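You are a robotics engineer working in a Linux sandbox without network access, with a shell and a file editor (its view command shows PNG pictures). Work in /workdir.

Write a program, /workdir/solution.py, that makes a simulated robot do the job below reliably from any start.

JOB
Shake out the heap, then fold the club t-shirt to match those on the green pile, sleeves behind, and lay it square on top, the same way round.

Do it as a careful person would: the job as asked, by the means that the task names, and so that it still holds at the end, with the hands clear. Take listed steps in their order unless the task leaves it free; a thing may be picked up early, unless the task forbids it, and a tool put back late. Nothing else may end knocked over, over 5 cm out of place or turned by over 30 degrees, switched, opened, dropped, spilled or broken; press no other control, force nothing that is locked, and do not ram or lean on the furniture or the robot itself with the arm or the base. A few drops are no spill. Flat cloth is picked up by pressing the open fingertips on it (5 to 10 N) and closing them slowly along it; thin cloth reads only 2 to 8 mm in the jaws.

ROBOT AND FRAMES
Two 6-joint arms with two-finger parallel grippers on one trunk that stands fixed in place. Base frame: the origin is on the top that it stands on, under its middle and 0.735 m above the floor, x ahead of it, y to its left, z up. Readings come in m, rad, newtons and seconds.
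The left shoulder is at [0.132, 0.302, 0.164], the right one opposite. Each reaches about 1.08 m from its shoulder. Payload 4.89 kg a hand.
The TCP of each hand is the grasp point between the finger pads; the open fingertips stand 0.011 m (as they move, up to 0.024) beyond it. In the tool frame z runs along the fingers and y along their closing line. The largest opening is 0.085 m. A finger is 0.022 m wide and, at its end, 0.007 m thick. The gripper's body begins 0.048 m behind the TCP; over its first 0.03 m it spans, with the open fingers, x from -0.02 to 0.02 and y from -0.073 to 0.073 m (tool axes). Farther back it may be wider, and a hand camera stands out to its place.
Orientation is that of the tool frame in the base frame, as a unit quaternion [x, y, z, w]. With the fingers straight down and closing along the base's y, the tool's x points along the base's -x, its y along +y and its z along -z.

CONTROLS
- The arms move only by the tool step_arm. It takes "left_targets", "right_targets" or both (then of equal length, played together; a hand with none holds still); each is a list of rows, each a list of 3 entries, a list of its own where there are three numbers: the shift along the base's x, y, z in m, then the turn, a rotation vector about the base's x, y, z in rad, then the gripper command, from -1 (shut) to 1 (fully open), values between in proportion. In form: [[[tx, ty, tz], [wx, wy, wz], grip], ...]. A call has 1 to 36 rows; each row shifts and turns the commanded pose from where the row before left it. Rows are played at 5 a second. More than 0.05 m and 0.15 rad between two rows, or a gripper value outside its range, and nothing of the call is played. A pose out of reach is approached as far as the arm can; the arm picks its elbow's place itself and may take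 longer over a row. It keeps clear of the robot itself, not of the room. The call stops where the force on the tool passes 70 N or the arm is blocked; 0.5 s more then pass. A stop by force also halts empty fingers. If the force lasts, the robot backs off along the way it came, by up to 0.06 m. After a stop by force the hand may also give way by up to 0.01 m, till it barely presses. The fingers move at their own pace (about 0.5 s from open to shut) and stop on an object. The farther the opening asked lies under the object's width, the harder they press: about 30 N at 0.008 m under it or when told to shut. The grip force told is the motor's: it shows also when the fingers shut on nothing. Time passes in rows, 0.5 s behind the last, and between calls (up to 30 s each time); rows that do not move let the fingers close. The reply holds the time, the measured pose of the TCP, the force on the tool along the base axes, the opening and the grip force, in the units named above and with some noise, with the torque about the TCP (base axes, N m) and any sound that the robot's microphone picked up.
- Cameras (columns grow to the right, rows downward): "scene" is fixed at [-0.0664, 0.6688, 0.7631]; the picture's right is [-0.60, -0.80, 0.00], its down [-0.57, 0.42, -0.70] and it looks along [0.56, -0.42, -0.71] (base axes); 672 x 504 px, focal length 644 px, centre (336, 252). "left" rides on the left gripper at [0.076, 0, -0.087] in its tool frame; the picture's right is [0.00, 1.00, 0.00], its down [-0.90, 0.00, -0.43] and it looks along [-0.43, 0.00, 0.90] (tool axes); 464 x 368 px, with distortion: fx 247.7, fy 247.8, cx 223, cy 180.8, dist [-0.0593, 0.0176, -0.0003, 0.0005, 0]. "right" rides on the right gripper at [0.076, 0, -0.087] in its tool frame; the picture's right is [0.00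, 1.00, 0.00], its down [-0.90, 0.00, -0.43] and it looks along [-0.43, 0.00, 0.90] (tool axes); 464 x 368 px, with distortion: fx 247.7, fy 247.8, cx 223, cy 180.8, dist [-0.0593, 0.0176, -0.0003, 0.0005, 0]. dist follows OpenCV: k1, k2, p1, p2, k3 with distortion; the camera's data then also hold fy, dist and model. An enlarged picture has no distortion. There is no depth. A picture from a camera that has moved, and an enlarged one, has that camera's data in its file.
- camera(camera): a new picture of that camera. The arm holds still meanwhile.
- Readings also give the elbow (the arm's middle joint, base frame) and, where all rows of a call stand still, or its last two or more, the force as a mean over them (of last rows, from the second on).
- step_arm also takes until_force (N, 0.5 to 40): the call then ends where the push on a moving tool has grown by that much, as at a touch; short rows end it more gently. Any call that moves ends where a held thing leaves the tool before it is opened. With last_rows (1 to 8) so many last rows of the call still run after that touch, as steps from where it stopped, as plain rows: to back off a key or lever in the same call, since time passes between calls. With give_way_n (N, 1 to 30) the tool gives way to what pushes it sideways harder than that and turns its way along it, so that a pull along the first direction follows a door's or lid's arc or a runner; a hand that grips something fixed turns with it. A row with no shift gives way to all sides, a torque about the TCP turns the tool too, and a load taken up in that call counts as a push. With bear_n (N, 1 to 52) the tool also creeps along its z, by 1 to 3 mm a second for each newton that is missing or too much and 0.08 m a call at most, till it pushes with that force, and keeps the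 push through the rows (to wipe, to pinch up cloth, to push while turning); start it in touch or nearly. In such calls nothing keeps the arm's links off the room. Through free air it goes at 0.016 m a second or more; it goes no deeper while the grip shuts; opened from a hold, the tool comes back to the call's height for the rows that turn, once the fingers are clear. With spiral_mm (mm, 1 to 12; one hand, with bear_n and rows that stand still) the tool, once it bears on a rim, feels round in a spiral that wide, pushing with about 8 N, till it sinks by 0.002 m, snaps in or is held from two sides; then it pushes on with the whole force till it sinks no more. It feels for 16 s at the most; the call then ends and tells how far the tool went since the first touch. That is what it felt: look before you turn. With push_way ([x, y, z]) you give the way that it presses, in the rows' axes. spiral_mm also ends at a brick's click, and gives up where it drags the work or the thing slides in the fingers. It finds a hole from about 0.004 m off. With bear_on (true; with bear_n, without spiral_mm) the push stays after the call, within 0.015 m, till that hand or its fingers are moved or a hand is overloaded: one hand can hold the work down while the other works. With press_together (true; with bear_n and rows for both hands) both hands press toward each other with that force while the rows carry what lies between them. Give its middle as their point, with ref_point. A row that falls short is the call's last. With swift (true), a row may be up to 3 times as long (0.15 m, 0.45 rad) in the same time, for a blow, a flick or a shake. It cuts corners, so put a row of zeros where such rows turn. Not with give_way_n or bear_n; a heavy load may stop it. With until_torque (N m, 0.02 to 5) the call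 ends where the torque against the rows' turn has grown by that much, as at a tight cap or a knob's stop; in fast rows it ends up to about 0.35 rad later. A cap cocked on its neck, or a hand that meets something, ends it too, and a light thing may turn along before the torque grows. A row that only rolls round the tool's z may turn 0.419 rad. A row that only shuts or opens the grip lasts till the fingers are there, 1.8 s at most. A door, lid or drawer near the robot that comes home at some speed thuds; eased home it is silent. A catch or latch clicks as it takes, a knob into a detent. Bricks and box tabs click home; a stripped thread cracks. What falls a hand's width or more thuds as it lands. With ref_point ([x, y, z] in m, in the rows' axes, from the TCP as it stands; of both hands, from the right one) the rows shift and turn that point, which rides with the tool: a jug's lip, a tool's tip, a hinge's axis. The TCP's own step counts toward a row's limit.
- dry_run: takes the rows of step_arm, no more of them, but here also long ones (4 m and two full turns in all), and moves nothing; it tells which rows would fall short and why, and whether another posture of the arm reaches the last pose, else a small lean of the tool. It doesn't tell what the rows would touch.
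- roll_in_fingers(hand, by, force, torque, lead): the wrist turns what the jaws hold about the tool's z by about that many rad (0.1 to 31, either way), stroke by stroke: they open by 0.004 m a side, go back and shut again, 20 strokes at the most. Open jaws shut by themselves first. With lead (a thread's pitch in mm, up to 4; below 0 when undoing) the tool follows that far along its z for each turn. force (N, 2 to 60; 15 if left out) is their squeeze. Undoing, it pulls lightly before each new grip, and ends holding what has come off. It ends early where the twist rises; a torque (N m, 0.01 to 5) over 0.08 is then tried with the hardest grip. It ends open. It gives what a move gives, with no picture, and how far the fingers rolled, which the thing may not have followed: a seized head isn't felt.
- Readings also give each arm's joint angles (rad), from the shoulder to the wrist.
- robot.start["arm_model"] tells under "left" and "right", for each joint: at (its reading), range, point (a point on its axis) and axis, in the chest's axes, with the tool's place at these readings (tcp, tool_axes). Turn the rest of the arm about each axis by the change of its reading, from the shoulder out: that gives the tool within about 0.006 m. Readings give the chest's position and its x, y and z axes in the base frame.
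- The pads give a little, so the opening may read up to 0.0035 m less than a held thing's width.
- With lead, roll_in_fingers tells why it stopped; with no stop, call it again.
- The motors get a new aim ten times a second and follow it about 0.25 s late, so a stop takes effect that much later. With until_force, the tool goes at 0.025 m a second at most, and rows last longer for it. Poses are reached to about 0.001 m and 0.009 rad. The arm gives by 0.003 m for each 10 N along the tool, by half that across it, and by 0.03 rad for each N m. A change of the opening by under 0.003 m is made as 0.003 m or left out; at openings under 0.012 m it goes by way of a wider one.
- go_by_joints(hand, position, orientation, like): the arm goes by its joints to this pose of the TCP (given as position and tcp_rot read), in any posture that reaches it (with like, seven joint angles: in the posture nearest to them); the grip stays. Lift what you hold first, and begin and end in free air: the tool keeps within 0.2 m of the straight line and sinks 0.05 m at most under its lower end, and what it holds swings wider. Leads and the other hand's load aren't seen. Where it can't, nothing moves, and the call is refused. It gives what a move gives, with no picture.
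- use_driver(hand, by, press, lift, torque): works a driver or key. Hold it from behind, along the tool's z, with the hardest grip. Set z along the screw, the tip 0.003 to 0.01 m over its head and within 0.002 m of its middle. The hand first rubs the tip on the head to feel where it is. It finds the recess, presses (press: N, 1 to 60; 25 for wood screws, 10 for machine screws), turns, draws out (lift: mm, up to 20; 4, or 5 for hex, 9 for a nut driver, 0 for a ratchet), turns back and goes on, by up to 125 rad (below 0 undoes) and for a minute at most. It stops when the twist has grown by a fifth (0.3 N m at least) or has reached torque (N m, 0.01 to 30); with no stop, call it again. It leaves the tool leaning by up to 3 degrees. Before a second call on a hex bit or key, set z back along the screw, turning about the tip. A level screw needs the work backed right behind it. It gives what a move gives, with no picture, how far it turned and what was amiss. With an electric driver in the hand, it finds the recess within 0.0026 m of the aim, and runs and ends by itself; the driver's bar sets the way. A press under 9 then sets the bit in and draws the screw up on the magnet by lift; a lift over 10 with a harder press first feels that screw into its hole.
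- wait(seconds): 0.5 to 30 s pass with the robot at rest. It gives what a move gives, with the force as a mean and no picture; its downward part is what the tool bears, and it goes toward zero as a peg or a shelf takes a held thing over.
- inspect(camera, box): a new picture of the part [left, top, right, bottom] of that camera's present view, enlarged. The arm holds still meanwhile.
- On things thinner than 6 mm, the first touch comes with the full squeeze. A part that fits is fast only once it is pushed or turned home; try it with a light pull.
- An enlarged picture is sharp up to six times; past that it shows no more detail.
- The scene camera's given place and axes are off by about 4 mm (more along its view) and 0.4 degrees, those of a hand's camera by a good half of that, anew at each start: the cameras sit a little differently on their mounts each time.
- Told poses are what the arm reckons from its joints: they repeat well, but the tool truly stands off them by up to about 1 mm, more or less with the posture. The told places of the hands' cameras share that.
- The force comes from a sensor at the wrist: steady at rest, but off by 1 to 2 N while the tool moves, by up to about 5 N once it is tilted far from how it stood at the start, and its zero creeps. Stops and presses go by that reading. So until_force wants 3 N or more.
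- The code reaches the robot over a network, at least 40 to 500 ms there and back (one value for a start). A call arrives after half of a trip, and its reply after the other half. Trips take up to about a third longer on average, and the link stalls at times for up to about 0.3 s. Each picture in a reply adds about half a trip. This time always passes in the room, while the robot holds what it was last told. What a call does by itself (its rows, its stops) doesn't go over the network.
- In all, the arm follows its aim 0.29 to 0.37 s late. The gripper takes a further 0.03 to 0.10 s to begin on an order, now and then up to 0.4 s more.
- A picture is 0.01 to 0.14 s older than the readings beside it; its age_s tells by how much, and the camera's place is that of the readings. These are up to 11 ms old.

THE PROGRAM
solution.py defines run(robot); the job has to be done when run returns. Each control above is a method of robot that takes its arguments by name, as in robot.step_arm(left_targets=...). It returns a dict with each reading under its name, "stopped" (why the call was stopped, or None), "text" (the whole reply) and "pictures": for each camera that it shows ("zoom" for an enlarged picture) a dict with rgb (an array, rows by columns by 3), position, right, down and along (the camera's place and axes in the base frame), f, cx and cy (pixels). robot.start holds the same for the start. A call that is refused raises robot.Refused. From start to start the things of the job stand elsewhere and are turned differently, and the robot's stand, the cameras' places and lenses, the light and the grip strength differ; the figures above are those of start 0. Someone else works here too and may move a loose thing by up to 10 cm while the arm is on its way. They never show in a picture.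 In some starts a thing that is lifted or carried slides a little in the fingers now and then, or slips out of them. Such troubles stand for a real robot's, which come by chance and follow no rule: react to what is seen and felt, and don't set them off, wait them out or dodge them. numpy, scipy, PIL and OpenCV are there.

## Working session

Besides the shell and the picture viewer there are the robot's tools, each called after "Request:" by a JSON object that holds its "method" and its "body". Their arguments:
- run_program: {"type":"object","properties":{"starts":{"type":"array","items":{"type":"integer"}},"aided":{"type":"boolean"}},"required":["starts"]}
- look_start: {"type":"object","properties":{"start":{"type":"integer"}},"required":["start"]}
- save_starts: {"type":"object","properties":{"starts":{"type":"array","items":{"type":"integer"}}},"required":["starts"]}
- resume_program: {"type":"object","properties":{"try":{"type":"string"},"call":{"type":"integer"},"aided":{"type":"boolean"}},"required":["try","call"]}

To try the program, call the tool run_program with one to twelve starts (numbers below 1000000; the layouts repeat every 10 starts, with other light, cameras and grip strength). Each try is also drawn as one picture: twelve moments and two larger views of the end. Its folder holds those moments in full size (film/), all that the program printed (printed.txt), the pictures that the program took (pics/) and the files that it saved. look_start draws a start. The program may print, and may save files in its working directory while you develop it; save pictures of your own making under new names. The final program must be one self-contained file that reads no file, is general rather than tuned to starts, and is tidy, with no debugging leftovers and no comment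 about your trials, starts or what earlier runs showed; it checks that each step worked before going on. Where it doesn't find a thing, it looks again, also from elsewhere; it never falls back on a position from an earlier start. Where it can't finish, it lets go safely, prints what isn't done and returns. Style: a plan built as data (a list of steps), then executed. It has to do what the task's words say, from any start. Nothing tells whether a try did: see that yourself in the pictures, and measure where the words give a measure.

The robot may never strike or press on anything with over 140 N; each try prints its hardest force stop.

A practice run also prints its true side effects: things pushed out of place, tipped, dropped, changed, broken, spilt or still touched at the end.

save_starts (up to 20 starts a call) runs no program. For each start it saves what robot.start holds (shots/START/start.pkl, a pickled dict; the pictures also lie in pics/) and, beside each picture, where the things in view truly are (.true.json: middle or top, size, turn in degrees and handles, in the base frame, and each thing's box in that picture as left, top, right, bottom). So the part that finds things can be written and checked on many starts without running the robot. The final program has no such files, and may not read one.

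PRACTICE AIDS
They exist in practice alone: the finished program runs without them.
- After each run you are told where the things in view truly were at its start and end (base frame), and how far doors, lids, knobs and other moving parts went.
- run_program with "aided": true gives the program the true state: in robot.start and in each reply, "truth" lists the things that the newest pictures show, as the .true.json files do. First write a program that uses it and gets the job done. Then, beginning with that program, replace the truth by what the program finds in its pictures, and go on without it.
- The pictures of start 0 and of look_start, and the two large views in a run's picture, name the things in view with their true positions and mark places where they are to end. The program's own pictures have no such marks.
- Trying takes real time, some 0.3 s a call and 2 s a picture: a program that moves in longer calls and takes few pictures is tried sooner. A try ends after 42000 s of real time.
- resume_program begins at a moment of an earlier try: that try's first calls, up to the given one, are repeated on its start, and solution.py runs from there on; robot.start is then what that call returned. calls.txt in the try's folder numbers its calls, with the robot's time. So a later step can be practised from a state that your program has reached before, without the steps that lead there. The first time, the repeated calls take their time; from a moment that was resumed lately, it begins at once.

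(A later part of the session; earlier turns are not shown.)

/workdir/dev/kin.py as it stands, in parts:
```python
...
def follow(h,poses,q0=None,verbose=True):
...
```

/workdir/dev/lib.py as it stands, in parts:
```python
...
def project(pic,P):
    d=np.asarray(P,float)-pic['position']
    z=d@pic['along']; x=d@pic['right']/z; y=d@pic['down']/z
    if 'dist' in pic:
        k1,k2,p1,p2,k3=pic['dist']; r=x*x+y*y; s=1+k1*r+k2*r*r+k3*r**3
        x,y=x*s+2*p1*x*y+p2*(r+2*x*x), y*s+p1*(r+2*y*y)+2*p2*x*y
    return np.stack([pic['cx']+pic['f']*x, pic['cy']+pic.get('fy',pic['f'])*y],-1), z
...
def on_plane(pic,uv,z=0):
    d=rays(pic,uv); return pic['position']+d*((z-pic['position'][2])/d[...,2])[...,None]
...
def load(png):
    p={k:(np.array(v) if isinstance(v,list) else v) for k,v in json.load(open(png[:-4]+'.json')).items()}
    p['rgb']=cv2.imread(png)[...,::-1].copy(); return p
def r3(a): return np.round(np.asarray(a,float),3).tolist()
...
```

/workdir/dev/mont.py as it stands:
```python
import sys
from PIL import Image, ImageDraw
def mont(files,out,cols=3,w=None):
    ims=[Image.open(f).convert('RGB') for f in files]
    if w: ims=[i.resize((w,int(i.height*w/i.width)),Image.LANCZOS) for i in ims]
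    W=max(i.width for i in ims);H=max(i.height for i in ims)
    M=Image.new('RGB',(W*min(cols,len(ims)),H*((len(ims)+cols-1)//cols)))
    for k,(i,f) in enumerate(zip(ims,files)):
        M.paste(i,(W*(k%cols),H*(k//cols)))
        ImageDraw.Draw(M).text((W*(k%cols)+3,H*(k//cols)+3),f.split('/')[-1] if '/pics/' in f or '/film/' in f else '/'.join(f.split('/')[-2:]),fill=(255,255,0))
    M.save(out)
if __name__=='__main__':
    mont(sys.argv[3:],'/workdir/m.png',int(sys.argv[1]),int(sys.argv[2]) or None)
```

Request:
{"method": "run_program", "body": {"starts": [0,1,2,3,4,5,6,7,8,9,10,11], "aided": true}}

```text
start 0: the program ran to its end; ended at 5 s after 5 calls; force stops 0; side effects: none; picture: runs/006_start0/film.png
truly, at the start (base frame, m): green club t-shirt middle [0.289, 0.454, 0.03], its own corners (two of the hem, then the upper outer ends) [[0.24, 0.516, 0.002], [0.264, 0.437, 0.005], [0.229, 0.392, 0.001], [0.298, 0.558, 0.001]], the middle of its top edge [0.354, 0.375, 0.009], 17% lying open
truly, at the end (base frame, m): green club t-shirt middle [0.289, 0.454, 0.03], its own corners (two of the hem, then the upper outer ends) [[0.24, 0.516, 0.002], [0.264, 0.437, 0.005], [0.229, 0.392, 0.001], [0.298, 0.558, 0.001]], the middle of its top edge [0.354, 0.375, 0.009], 17% lying open; folded green t-shirt middle [0.057, 0.632, 0.031], turned 92.0 degrees; folded green t-shirt middle [0.049, 0.627, 0.01], turned 89.0 degrees
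T0 1798828022.667574
[2s real, 1.7] move  l: p[0.33, 0.5, 0.35] F[0.1, 0.4, 0.8] o0.0853 ff0.1 j[-0.57, -0.31, 0.0, 1.78, 1.11, 1.8, -0.53] r: p[0.299, 0.0, 0.5] F[0.4, -0.9, -0.3] o0.0853 ff0.1 j[0.64, 0.18, 0.0, 0.93, 0.76, 1.32, 0.59]
[5s real, 4.9] move  l: p[0.1, 0.719, 0.301] F[1.1, -0.2, 0.7] o0.0853 ff0.1 j[-1.54, -0.46, 0.0, 2.09, 1.61, 2.0, -1.54]
T1 1798828028.9357438

start 1: the program ran to its end; ended at 4 s after 5 calls; force stops 0; side effects: none; picture: runs/006_start1/film.png
truly, at the start (base frame, m): green club t-shirt middle [0.296, 0.457, 0.03], its own corners (two of the hem, then the upper outer ends) [[0.335, 0.527, 0.002], [0.271, 0.474, 0.005], [0.216, 0.489, 0.001], [0.396, 0.488, 0.001]], the middle of its top edge [0.249, 0.367, 0.009], 17% lying open
truly, at the end (base frame, m): green club t-shirt middle [0.296, 0.457, 0.03], its own corners (two of the hem, then the upper outer ends) [[0.335, 0.527, 0.002], [0.271, 0.474, 0.005], [0.216, 0.489, 0.001], [0.396, 0.488, 0.001]], the middle of its top edge [0.249, 0.367, 0.009], 17% lying open; folded green t-shirt middle [0.007, 0.645, 0.031], turned 109.0 degrees
T0 1798828047.8616166
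[2s real, 1.9] move  l: p[0.33, 0.501, 0.35] F[-0.5, 0.2, 0.0] o0.0852 ff0.1 j[-0.57, -0.3, 0.0, 1.78, 1.11, 1.8, -0.53] r: p[0.299, -0.0, 0.5] F[1.3, -0.1, -0.5] o0.0852 ff0.1 j[0.64, 0.18, 0.0, 0.93, 0.76, 1.32, 0.59]
[4s real, 4.4] move  l: p[0.099, 0.719, 0.301] F[-0.6, -0.1, 0.0] o0.0852 ff0.1 j[-1.55, -0.46, 0.0, 2.09, 1.62, 2.0, -1.54]
T1 1798828052.5696037

start 2: the program ran to its end; ended at 4 s after 5 calls; force stops 0; side effects: none; picture: runs/006_start2/film.png
truly, at the start (base frame, m): green club t-shirt middle [0.292, 0.456, 0.03], its own corners (two of the hem, then the upper outer ends) [[0.279, 0.535, 0.002], [0.262, 0.454, 0.005], [0.209, 0.432, 0.001], [0.351, 0.543, 0.001]], the middle of its top edge [0.31, 0.356, 0.009], 18% lying open
truly, at the end (base frame, m): green club t-shirt middle [0.292, 0.456, 0.03], its own corners (two of the hem, then the upper outer ends) [[0.279, 0.535, 0.002], [0.262, 0.454, 0.005], [0.209, 0.432, 0.001], [0.351, 0.543, 0.001]], the middle of its top edge [0.31, 0.356, 0.009], 18% lying open; folded green t-shirt middle [0.014, 0.645, 0.031], turned 104.0 degrees
T0 1798828047.8991017
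[1s real, 1.6] move  l: p[0.33, 0.5, 0.35] F[0.8, -0.3, -1.1] o0.0853 ff0.0 j[-0.57, -0.31, 0.0, 1.78, 1.11, 1.8, -0.52] r: p[0.3, 0.001, 0.5] F[0.9, 0.9, -1.1] o0.0853 ff0.0 j[0.64, 0.19, 0.0, 0.93, 0.76, 1.32, 0.59]
[4s real, 4.1] move  l: p[0.1, 0.72, 0.3] F[0.5, -0.6, -1.2] o0.0853 ff0.0 j[-1.54, -0.46, 0.0, 2.09, 1.62, 2.0, -1.54]
T1 1798828052.279193

start 3: the program ran to its end; ended at 5 s after 5 calls; force stops 0; side effects: none; picture: runs/006_start3/film.png
truly, at the start (base frame, m): green club t-shirt middle [0.296, 0.457, 0.03], its own corners (two of the hem, then the upper outer ends) [[0.331, 0.529, 0.002], [0.27, 0.473, 0.005], [0.214, 0.485, 0.001], [0.394, 0.494, 0.001]], the middle of its top edge [0.253, 0.365, 0.009], 18% lying open
truly, at the end (base frame, m): green club t-shirt middle [0.296, 0.457, 0.03], its own corners (two of the hem, then the upper outer ends) [[0.331, 0.529, 0.002], [0.27, 0.473, 0.005], [0.214, 0.485, 0.001], [0.394, 0.494, 0.001]], the middle of its top edge [0.253, 0.365, 0.009], 18% lying open; folded green t-shirt middle [0.061, 0.662, 0.031], turned 89.0 degrees; folded green t-shirt middle [0.052, 0.66, 0.01], turned 86.0 degrees
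T0 1798828022.3176522
[1s real, 1.6] move  l: p[0.33, 0.5, 0.35] F[-0.3, -0.6, 0.8] o0.0853 ff0.0 j[-0.57, -0.3, 0.0, 1.78, 1.11, 1.8, -0.53] r: p[0.3, -0.0, 0.5] F[-0.8, 0.9, 0.6] o0.0853 ff0.1 j[0.64, 0.18, 0.0, 0.93, 0.77, 1.32, 0.6]
[5s real, 4.4] move  l: p[0.099, 0.719, 0.3] F[-1.1, 0.0, 0.3] o0.0853 ff0.1 j[-1.54, -0.46, 0.0, 2.09, 1.62, 2.01, -1.54]
T1 1798828027.8598974

start 4: the program ran to its end; ended at 6 s after 5 calls; force stops 0; side effects: none; picture: runs/006_start4/film.png
truly, at the start (base frame, m): green club t-shirt middle [0.296, 0.443, 0.03], its own corners (two of the hem, then the upper outer ends) [[0.286, 0.364, 0.002], [0.326, 0.437, 0.005], [0.383, 0.443, 0.001], [0.216, 0.377, 0.001]], the middle of its top edge [0.307, 0.544, 0.009], 18% lying open
truly, at the end (base frame, m): green club t-shirt middle [0.296, 0.443, 0.03], its own corners (two of the hem, then the upper outer ends) [[0.286, 0.364, 0.002], [0.326, 0.437, 0.005], [0.383, 0.443, 0.001], [0.216, 0.377, 0.001]], the middle of its top edge [0.307, 0.544, 0.009], 18% lying open; folded green t-shirt middle [0.056, 0.651, 0.031], turned 91.0 degrees; folded green t-shirt middle [0.047, 0.647, 0.01], turned 89.0 degrees
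T0 1798828022.2989244
[2s real, 2.2] move  l: p[0.33, 0.5, 0.35] F[0.4, 0.1, 0.0] o0.0853 ff0.2 j[-0.57, -0.3, 0.0, 1.78, 1.11, 1.8, -0.53] r: p[0.3, -0.001, 0.499] F[-0.9, -1.2, -1.9] o0.0853 ff0.1 j[0.64, 0.18, 0.0, 0.93, 0.76, 1.32, 0.6]
[6s real, 5.5] move  l: p[0.1, 0.72, 0.3] F[0.6, -0.2, -0.4] o0.0853 ff0.0 j[-1.55, -0.45, 0.0, 2.09, 1.61, 2.0, -1.54]
T1 1798828029.6055155

start 5: the program ran to its end; ended at 5 s after 5 calls; force stops 0; side effects: none; picture: runs/006_start5/film.png
truly, at the start (base frame, m): green club t-shirt middle [0.292, 0.456, 0.03], its own corners (two of the hem, then the upper outer ends) [[0.28, 0.535, 0.002], [0.262, 0.455, 0.005], [0.209, 0.433, 0.001], [0.351, 0.542, 0.001]], the middle of its top edge [0.309, 0.356, 0.009], 17% lying open
truly, at the end (base frame, m): green club t-shirt middle [0.292, 0.456, 0.03], its own corners (two of the hem, then the upper outer ends) [[0.28, 0.535, 0.002], [0.262, 0.455, 0.005], [0.209, 0.433, 0.001], [0.351, 0.542, 0.001]], the middle of its top edge [0.309, 0.356, 0.009], 17% lying open; folded green t-shirt middle [0.015, 0.676, 0.031], turned 91.0 degrees
T0 1798828022.2976942
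[2s real, 1.9] move  l: p[0.329, 0.5, 0.35] F[-1.0, -1.8, 0.0] o0.0852 ff0.1 j[-0.57, -0.31, 0.0, 1.78, 1.11, 1.8, -0.53] r: p[0.3, -0.0, 0.5] F[0.9, 0.4, -0.3] o0.0852 ff0.0 j[0.64, 0.18, 0.0, 0.93, 0.76, 1.32, 0.59]
[5s real, 4.4] move  l: p[0.1, 0.72, 0.301] F[-0.2, -1.5, 0.3] o0.0852 ff0.0 j[-1.54, -0.46, 0.0, 2.09, 1.62, 2.0, -1.54]
T1 1798828028.072019

start 6: the program ran to its end; ended at 5 s after 5 calls; force stops 0; side effects: none; picture: runs/006_start6/film.png
truly, at the start (base frame, m): green club t-shirt middle [0.294, 0.443, 0.03], its own corners (two of the hem, then the upper outer ends) [[0.252, 0.375, 0.002], [0.318, 0.425, 0.005], [0.373, 0.408, 0.001], [0.193, 0.415, 0.001]], the middle of its top edge [0.344, 0.531, 0.009], 18% lying open
truly, at the end (base frame, m): green club t-shirt middle [0.294, 0.443, 0.03], its own corners (two of the hem, then the upper outer ends) [[0.252, 0.375, 0.002], [0.318, 0.425, 0.005], [0.373, 0.408, 0.001], [0.193, 0.415, 0.001]], the middle of its top edge [0.344, 0.531, 0.009], 18% lying open; folded green t-shirt middle [0.11, 0.658, 0.031], turned 92.0 degrees; folded green t-shirt middle [0.101, 0.653, 0.01], turned 89.0 degrees
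T0 1798828022.68224
[2s real, 2.2] move  l: p[0.33, 0.5, 0.351] F[-0.4, -0.7, 1.0] o0.0851 ff0.0 j[-0.57, -0.31, 0.0, 1.78, 1.11, 1.8, -0.53] r: p[0.3, 0.0, 0.5] F[0.6, -1.0, -0.3] o0.0851 ff0.0 j[0.64, 0.19, 0.0, 0.93, 0.76, 1.32, 0.59]
[5s real, 5.1] move  l: p[0.1, 0.72, 0.299] F[-1.8, -0.6, 1.6] o0.0851 ff0.0 j[-1.54, -0.45, 0.0, 2.09, 1.62, 2.01, -1.53]
T1 1798828029.2353904

start 7: the program ran to its end; ended at 7 s after 5 calls; force stops 0; side effects: none; picture: runs/006_start7/film.png
truly, at the start (base frame, m): green club t-shirt middle [0.296, 0.457, 0.03], its own corners (two of the hem, then the upper outer ends) [[0.329, 0.53, 0.002], [0.27, 0.472, 0.005], [0.214, 0.483, 0.001], [0.393, 0.496, 0.001]], the middle of its top edge [0.255, 0.364, 0.009], 18% lying open
truly, at the end (base frame, m): green club t-shirt middle [0.296, 0.457, 0.03], its own corners (two of the hem, then the upper outer ends) [[0.329, 0.53, 0.002], [0.27, 0.472, 0.005], [0.214, 0.483, 0.001], [0.393, 0.496, 0.001]], the middle of its top edge [0.255, 0.364, 0.009], 18% lying open; folded green t-shirt middle [0.012, 0.671, 0.031], turned 94.0 degrees; folded green t-shirt middle [0.001, 0.664, 0.01], turned 91.0 degrees
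T0 1798828047.9013832
[2s real, 2.3] move  l: p[0.329, 0.501, 0.35] F[-1.0, -0.7, -0.4] o0.085 ff0.0 j[-0.57, -0.3, 0.0, 1.78, 1.11, 1.8, -0.53] r: p[0.299, 0.0, 0.5] F[-0.6, -0.3, 0.1] o0.085 ff0.0 j[0.64, 0.18, 0.0, 0.93, 0.76, 1.32, 0.6]
[5s real, 6.0] move  l: p[0.1, 0.719, 0.301] F[-0.9, -0.6, -0.8] o0.085 ff0.2 j[-1.54, -0.46, 0.0, 2.09, 1.61, 2.01, -1.54]
T1 1798828053.7432857

start 8: the program ran to its end; ended at 5 s after 5 calls; force stops 0; side effects: none; picture: runs/006_start8/film.png
truly, at the start (base frame, m): green club t-shirt middle [0.301, 0.453, 0.03], its own corners (two of the hem, then the upper outer ends) [[0.381, 0.458, 0.002], [0.302, 0.483, 0.005], [0.285, 0.537, 0.001], [0.383, 0.386, 0.001]], the middle of its top edge [0.201, 0.444, 0.009], 18% lying open; folded green t-shirt middle [0.016, 0.643, 0.031], turned 110.0 degrees
truly, at the end (base frame, m): green club t-shirt middle [0.301, 0.453, 0.03], its own corners (two of the hem, then the upper outer ends) [[0.381, 0.458, 0.002], [0.302, 0.483, 0.005], [0.285, 0.537, 0.001], [0.383, 0.386, 0.001]], the middle of its top edge [0.201, 0.444, 0.009], 18% lying open; folded green t-shirt middle [0.016, 0.643, 0.031], turned 110.0 degrees; folded green t-shirt middle [0.007, 0.631, 0.01], turned 107.0 degrees
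T0 1798828023.5344226
[2s real, 2.1] move  l: p[0.33, 0.501, 0.35] F[0.4, 0.5, -0.9] o0.0853 ff0.0 j[-0.57, -0.3, 0.0, 1.78, 1.11, 1.8, -0.53] r: p[0.3, 0.0, 0.5] F[0.4, 0.7, 0.1] o0.0853 ff0.0 j[0.64, 0.18, 0.0, 0.93, 0.76, 1.32, 0.59]
[6s real, 4.7] move  l: p[0.099, 0.719, 0.3] F[1.1, 0.4, -0.8] o0.0853 ff0.0 j[-1.55, -0.46, 0.0, 2.09, 1.61, 2.0, -1.54]
T1 1798828030.3457837

start 9: the program ran to its end; ended at 6 s after 5 calls; force stops 0; side effects: none; picture: runs/006_start9/film.png
truly, at the start (base frame, m): green club t-shirt middle [0.289, 0.452, 0.03], its own corners (two of the hem, then the upper outer ends) [[0.228, 0.505, 0.002], [0.267, 0.432, 0.005], [0.241, 0.381, 0.001], [0.278, 0.557, 0.001]], the middle of its top edge [0.367, 0.388, 0.009], 18% lying open
truly, at the end (base frame, m): green club t-shirt middle [0.289, 0.452, 0.03], its own corners (two of the hem, then the upper outer ends) [[0.228, 0.505, 0.002], [0.267, 0.432, 0.005], [0.241, 0.381, 0.001], [0.278, 0.557, 0.001]], the middle of its top edge [0.367, 0.388, 0.009], 18% lying open; folded green t-shirt middle [0.077, 0.65, 0.031], turned 93.0 degrees; folded green t-shirt middle [0.067, 0.644, 0.01], turned 91.0 degrees
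T0 1798828046.3759825
[1s real, 2.0] move  l: p[0.33, 0.5, 0.35] F[-0.2, 0.3, 0.7] o0.0851 ff0.0 j[-0.57, -0.3, 0.0, 1.78, 1.11, 1.8, -0.52] r: p[0.3, 0.0, 0.499] F[0.4, 1.3, -0.8] o0.0851 ff0.0 j[0.64, 0.18, 0.0, 0.93, 0.76, 1.31, 0.59]
[5s real, 5.4] move  l: p[0.1, 0.72, 0.3] F[0.3, -0.4, 0.6] o0.0851 ff0.1 j[-1.54, -0.45, 0.0, 2.09, 1.61, 2.01, -1.54]
T1 1798828051.6119635

start 10: the program ran to its end; ended at 5 s after 5 calls; force stops 0; side effects: none; picture: runs/006_start10/film.png
truly, at the start (base frame, m): green club t-shirt middle [0.289, 0.454, 0.03], its own corners (two of the hem, then the upper outer ends) [[0.24, 0.516, 0.002], [0.264, 0.437, 0.005], [0.229, 0.392, 0.001], [0.298, 0.558, 0.001]], the middle of its top edge [0.354, 0.375, 0.009], 17% lying open
truly, at the end (base frame, m): green club t-shirt middle [0.289, 0.454, 0.03], its own corners (two of the hem, then the upper outer ends) [[0.24, 0.516, 0.002], [0.264, 0.437, 0.005], [0.229, 0.392, 0.001], [0.298, 0.558, 0.001]], the middle of its top edge [0.354, 0.375, 0.009], 17% lying open; folded green t-shirt middle [0.057, 0.632, 0.031], turned 92.0 degrees; folded green t-shirt middle [0.049, 0.627, 0.01], turned 89.0 degrees
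T0 1798828045.5472343
[1s real, 1.8] move  l: p[0.33, 0.5, 0.349] F[0.5, -2.4, -1.7] o0.0852 ff0.0 j[-0.57, -0.31, 0.0, 1.78, 1.11, 1.8, -0.53] r: p[0.3, 0.001, 0.499] F[0.5, 0.5, -2.0] o0.0852 ff0.0 j[0.64, 0.18, 0.0, 0.93, 0.76, 1.32, 0.6]
[4s real, 4.4] move  l: p[0.1, 0.721, 0.3] F[0.5, -2.5, -1.6] o0.0852 ff0.0 j[-1.55, -0.46, 0.0, 2.09, 1.62, 2.0, -1.54]
T1 1798828050.2046275

start 11: the program ran to its end; ended at 5 s after 5 calls; force stops 0; side effects: none; picture: runs/006_start11/film.png
truly, at the start (base frame, m): green club t-shirt middle [0.296, 0.457, 0.03], its own corners (two of the hem, then the upper outer ends) [[0.335, 0.527, 0.002], [0.271, 0.474, 0.005], [0.216, 0.489, 0.001], [0.396, 0.488, 0.001]], the middle of its top edge [0.249, 0.367, 0.009], 17% lying open
truly, at the end (base frame, m): green club t-shirt middle [0.296, 0.457, 0.03], its own corners (two of the hem, then the upper outer ends) [[0.335, 0.527, 0.002], [0.271, 0.474, 0.005], [0.216, 0.489, 0.001], [0.396, 0.488, 0.001]], the middle of its top edge [0.249, 0.367, 0.009], 17% lying open; folded green t-shirt middle [0.007, 0.645, 0.031], turned 109.0 degrees; folded green t-shirt middle [-0.002, 0.632, 0.01], turned 106.0 degrees
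T0 1798828047.7526844
[2s real, 2.1] move  l: p[0.329, 0.5, 0.35] F[-1.9, 1.5, -0.1] o0.085 ff0.0 j[-0.57, -0.31, 0.0, 1.78, 1.1, 1.8, -0.53] r: p[0.299, -0.0, 0.5] F[-0.3, -0.5, 0.0] o0.085 ff0.0 j[0.64, 0.18, 0.0, 0.93, 0.76, 1.32, 0.59]
[4s real, 4.5] move  l: p[0.1, 0.72, 0.3] F[-1.6, 1.7, -0.2] o0.085 ff0.1 j[-1.54, -0.46, 0.0, 2.09, 1.62, 2.0, -1.54]
T1 1798828052.4007308
```

```bash
cd /workdir
python3 dev/mont.py 4 0 runs/006_start{0,1,2,3,4,5,6,7,8,9,10,11}/pics/002_left.png; ls runs/006_start0/pics
```

```text
000_left.json
000_left.png
000_right.json
000_right.png
000_scene.json
000_scene.png
002_left.json
002_left.png
003_right.json
003_right.png
005_left.json
005_left.png
```

View /workdir/m.png

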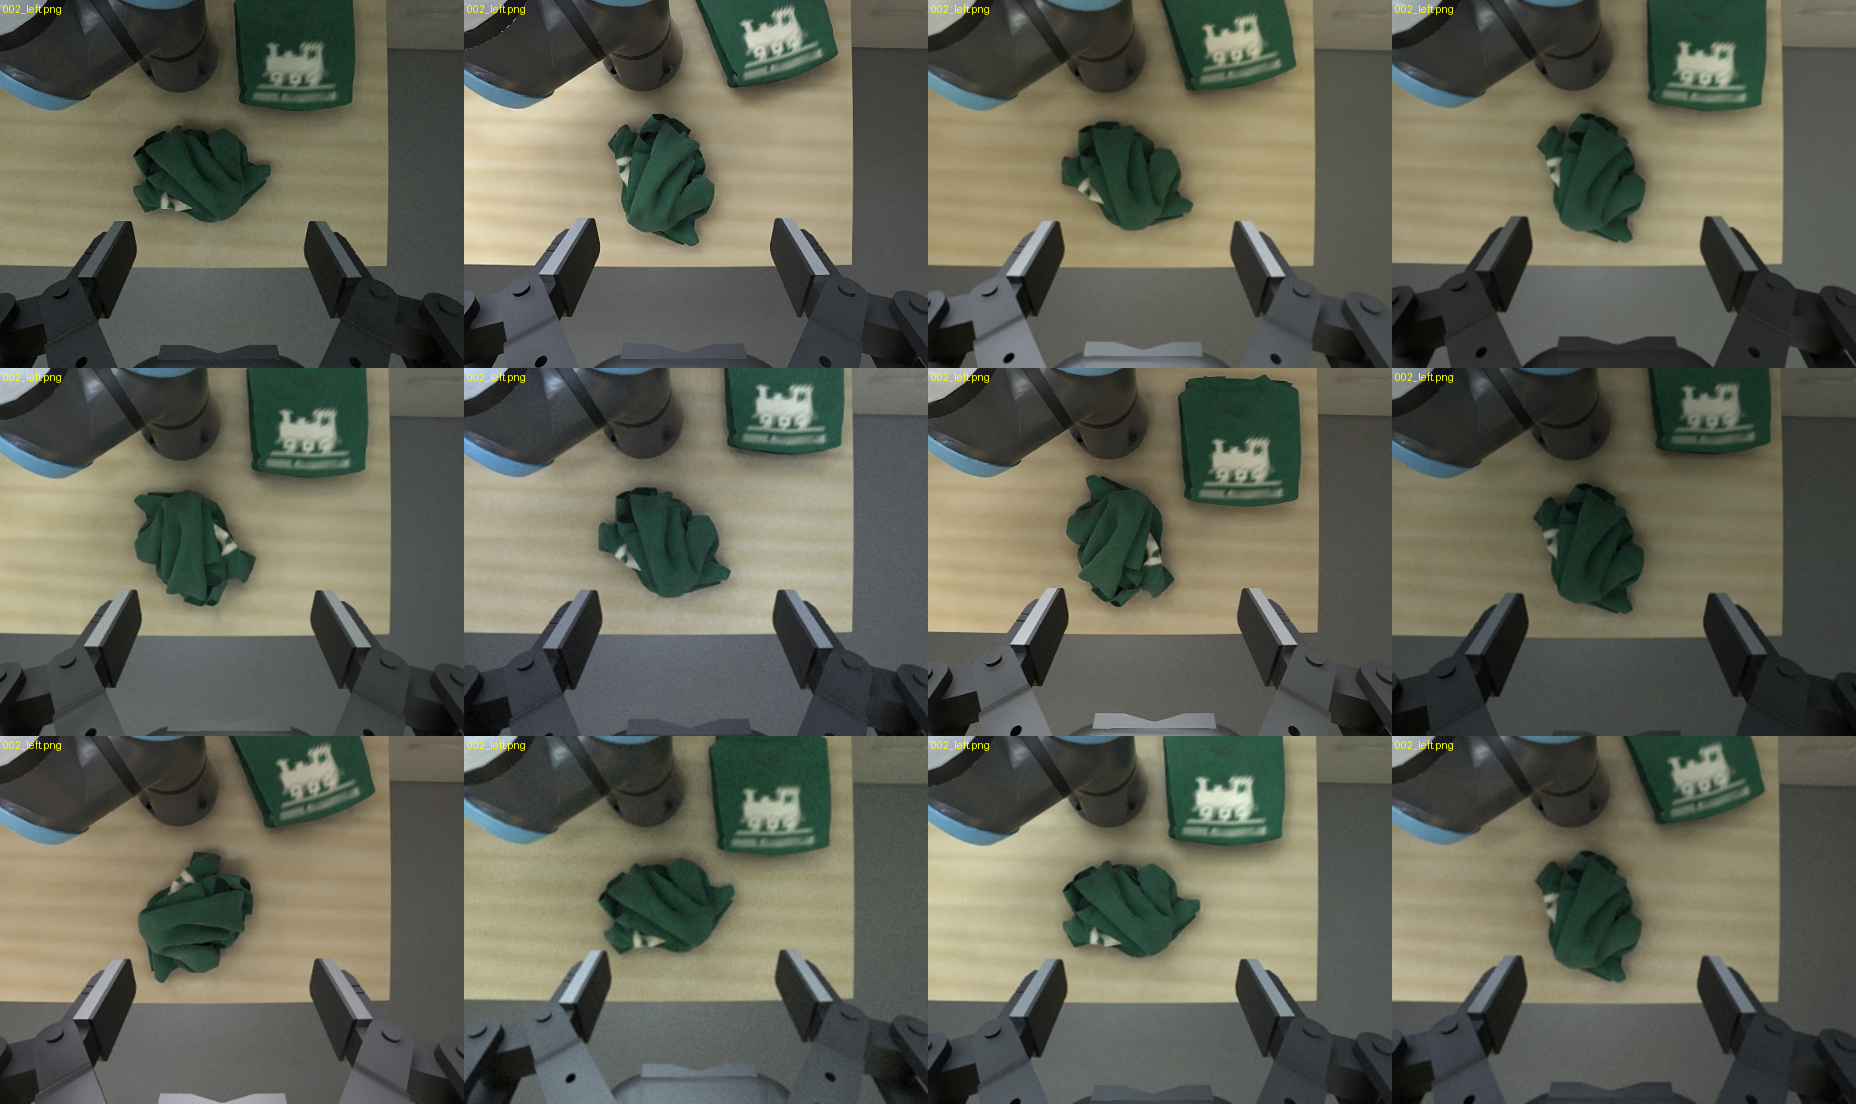

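```bash
cd /workdir/dev && cat > vis.py <<'EOF'
from lib import *
from scipy import ndimage as ndi
def green(rgb):
    a=cv2.GaussianBlur(rgb.astype('f4'),(0,0),0.8); r,g,b=a[...,0],a[...,1],a[...,2]
    return ((g-r)>0.17*(g+r)+2.5)&((g-b)>0.03*(g+b))
def blobs(m,minpx=60):
    m=cv2.morphologyEx(m.astype('u1'),cv2.MORPH_OPEN,np.ones((2,2),'u1'))
    lab,n=ndi.label(cv2.morphologyEx(m,cv2.MORPH_CLOSE,np.ones((3,3),'u1')))
    out=[ndi.binary_fill_holes(lab==i+1) for i in range(n) if (lab==i+1).sum()>minpx]
    return sorted(out,key=lambda b:-b.sum())
def outline(pic,b,z=0.005):
    c=max(cv2.findContours(b.astype('u1'),cv2.RETR_EXTERNAL,cv2.CHAIN_APPROX_NONE)[0],key=len)[:,0].astype(float)
    return on_plane(pic,c,z)[:,:2]
def tips(o,rad=0.035):
    lo=o.min(0)-0.06; res=0.002
    m=np.zeros(tuple(((o.max(0)+0.06-lo)/res).astype(int)),'u1')
    cv2.fillPoly(m,[np.round((o-lo)/res).astype('i4')[:,::-1].copy()],1)
    P=np.argwhere(m)*res+lo; c=P.mean(0); out=[]
    for p in o:
        near=P[np.linalg.norm(P-p,axis=1)<rad]
        share=len(near)*res*res/(np.pi*rad*rad); d=p-near.mean(0)
        out.append((share,np.linalg.norm(p-c),p,d/np.linalg.norm(d)))
    out.sort(key=lambda t:t[0]-2*t[1]); keep=[]
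    for t in out:
        if all(np.linalg.norm(t[2]-k[2])>0.05 for k in keep): keep.append(t)
    return keep,c
if __name__=='__main__':
    ims=[]
    for s in range(12):
        p=load(f'/workdir/runs/006_start{s}/pics/002_left.png'); m=green(p['rgb'])
        bs=blobs(m); im=p['rgb'].copy(); im[m]=(im[m]*0.5+[120,0,120]).astype('u1')
        b=min(bs,key=lambda b:np.linalg.norm(outline(p,b).mean(0)-[0.3,0.45]))
        T,c=tips(outline(p,b,0.01))
        print(s,r3(c),[(round(t[0],2),round(t[1],3),r3(t[2])) for t in T[:3]],r3(T[0][3]))
        for k,t in enumerate(T[:3]):
            uv=project(p,np.r_[t[2],0.01])[0]; cv2.circle(im,tuple(uv.astype(int)),6-2*k,(255,0,0),1)
        ims.append(im)
    cv2.imwrite('/workdir/m.png',cv2.resize(np.vstack([np.hstack(ims[i:i+4]) for i in (0,4,8)])[...,::-1],None,fx=0.7,fy=0.7,interpolation=cv2.INTER_AREA))
EOF
python3 vis.py | sed 's/np.float64//g'
```

```text
0 [0.289, 0.456] [(0.24, (0.129), [0.281, 0.585]), (0.27, (0.119), [0.358, 0.359]), (0.32, (0.121), [0.257, 0.339])] [-0.464, 0.886]
1 [0.302, 0.461] [(0.23, (0.129), [0.416, 0.519]), (0.24, (0.118), [0.185, 0.441]), (0.28, (0.12), [0.234, 0.362])] [0.637, 0.771]
2 [0.295, 0.462] [(0.22, (0.119), [0.214, 0.374]), (0.24, (0.125), [0.349, 0.574]), (0.25, (0.119), [0.304, 0.343])] [-0.456, -0.89]
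3 [0.299, 0.465] [(0.25, (0.127), [0.408, 0.53]), (0.28, (0.115), [0.243, 0.365]), (0.35, (0.115), [0.186, 0.44])] [0.511, 0.86]
4 [0.298, 0.436] [(0.23, (0.128), [0.212, 0.342]), (0.26, (0.122), [0.321, 0.556]), (0.36, (0.115), [0.404, 0.483])] [-0.298, -0.954]
5 [0.291, 0.461] [(0.25, (0.128), [0.348, 0.576]), (0.27, (0.118), [0.302, 0.343]), (0.33, (0.119), [0.208, 0.375])] [0.06, 0.998]
6 [0.286, 0.44] [(0.22, (0.124), [0.174, 0.389]), (0.25, (0.125), [0.363, 0.539]), (0.23, (0.114), [0.398, 0.415])] [-0.716, -0.698]
7 [0.302, 0.462] [(0.23, (0.131), [0.413, 0.531]), (0.29, (0.117), [0.249, 0.358]), (0.37, (0.117), [0.188, 0.435])] [0.562, 0.827]
8 [0.307, 0.453] [(0.21, (0.13), [0.42, 0.387]), (0.27, (0.118), [0.189, 0.453]), (0.28, (0.093), [0.4, 0.441])] [0.978, -0.21]
9 [0.284, 0.462] [(0.24, (0.126), [0.25, 0.583]), (0.28, (0.118), [0.369, 0.379]), (0.34, (0.116), [0.279, 0.345])] [-0.665, 0.747]
10 [0.286, 0.459] [(0.24, (0.129), [0.279, 0.587]), (0.27, (0.119), [0.354, 0.36]), (0.34, (0.119), [0.255, 0.344])] [-0.471, 0.882]
11 [0.3, 0.457] [(0.22, (0.129), [0.415, 0.516]), (0.29, (0.115), [0.239, 0.36]), (0.36, (0.114), [0.188, 0.437])] [0.615, 0.789]
```

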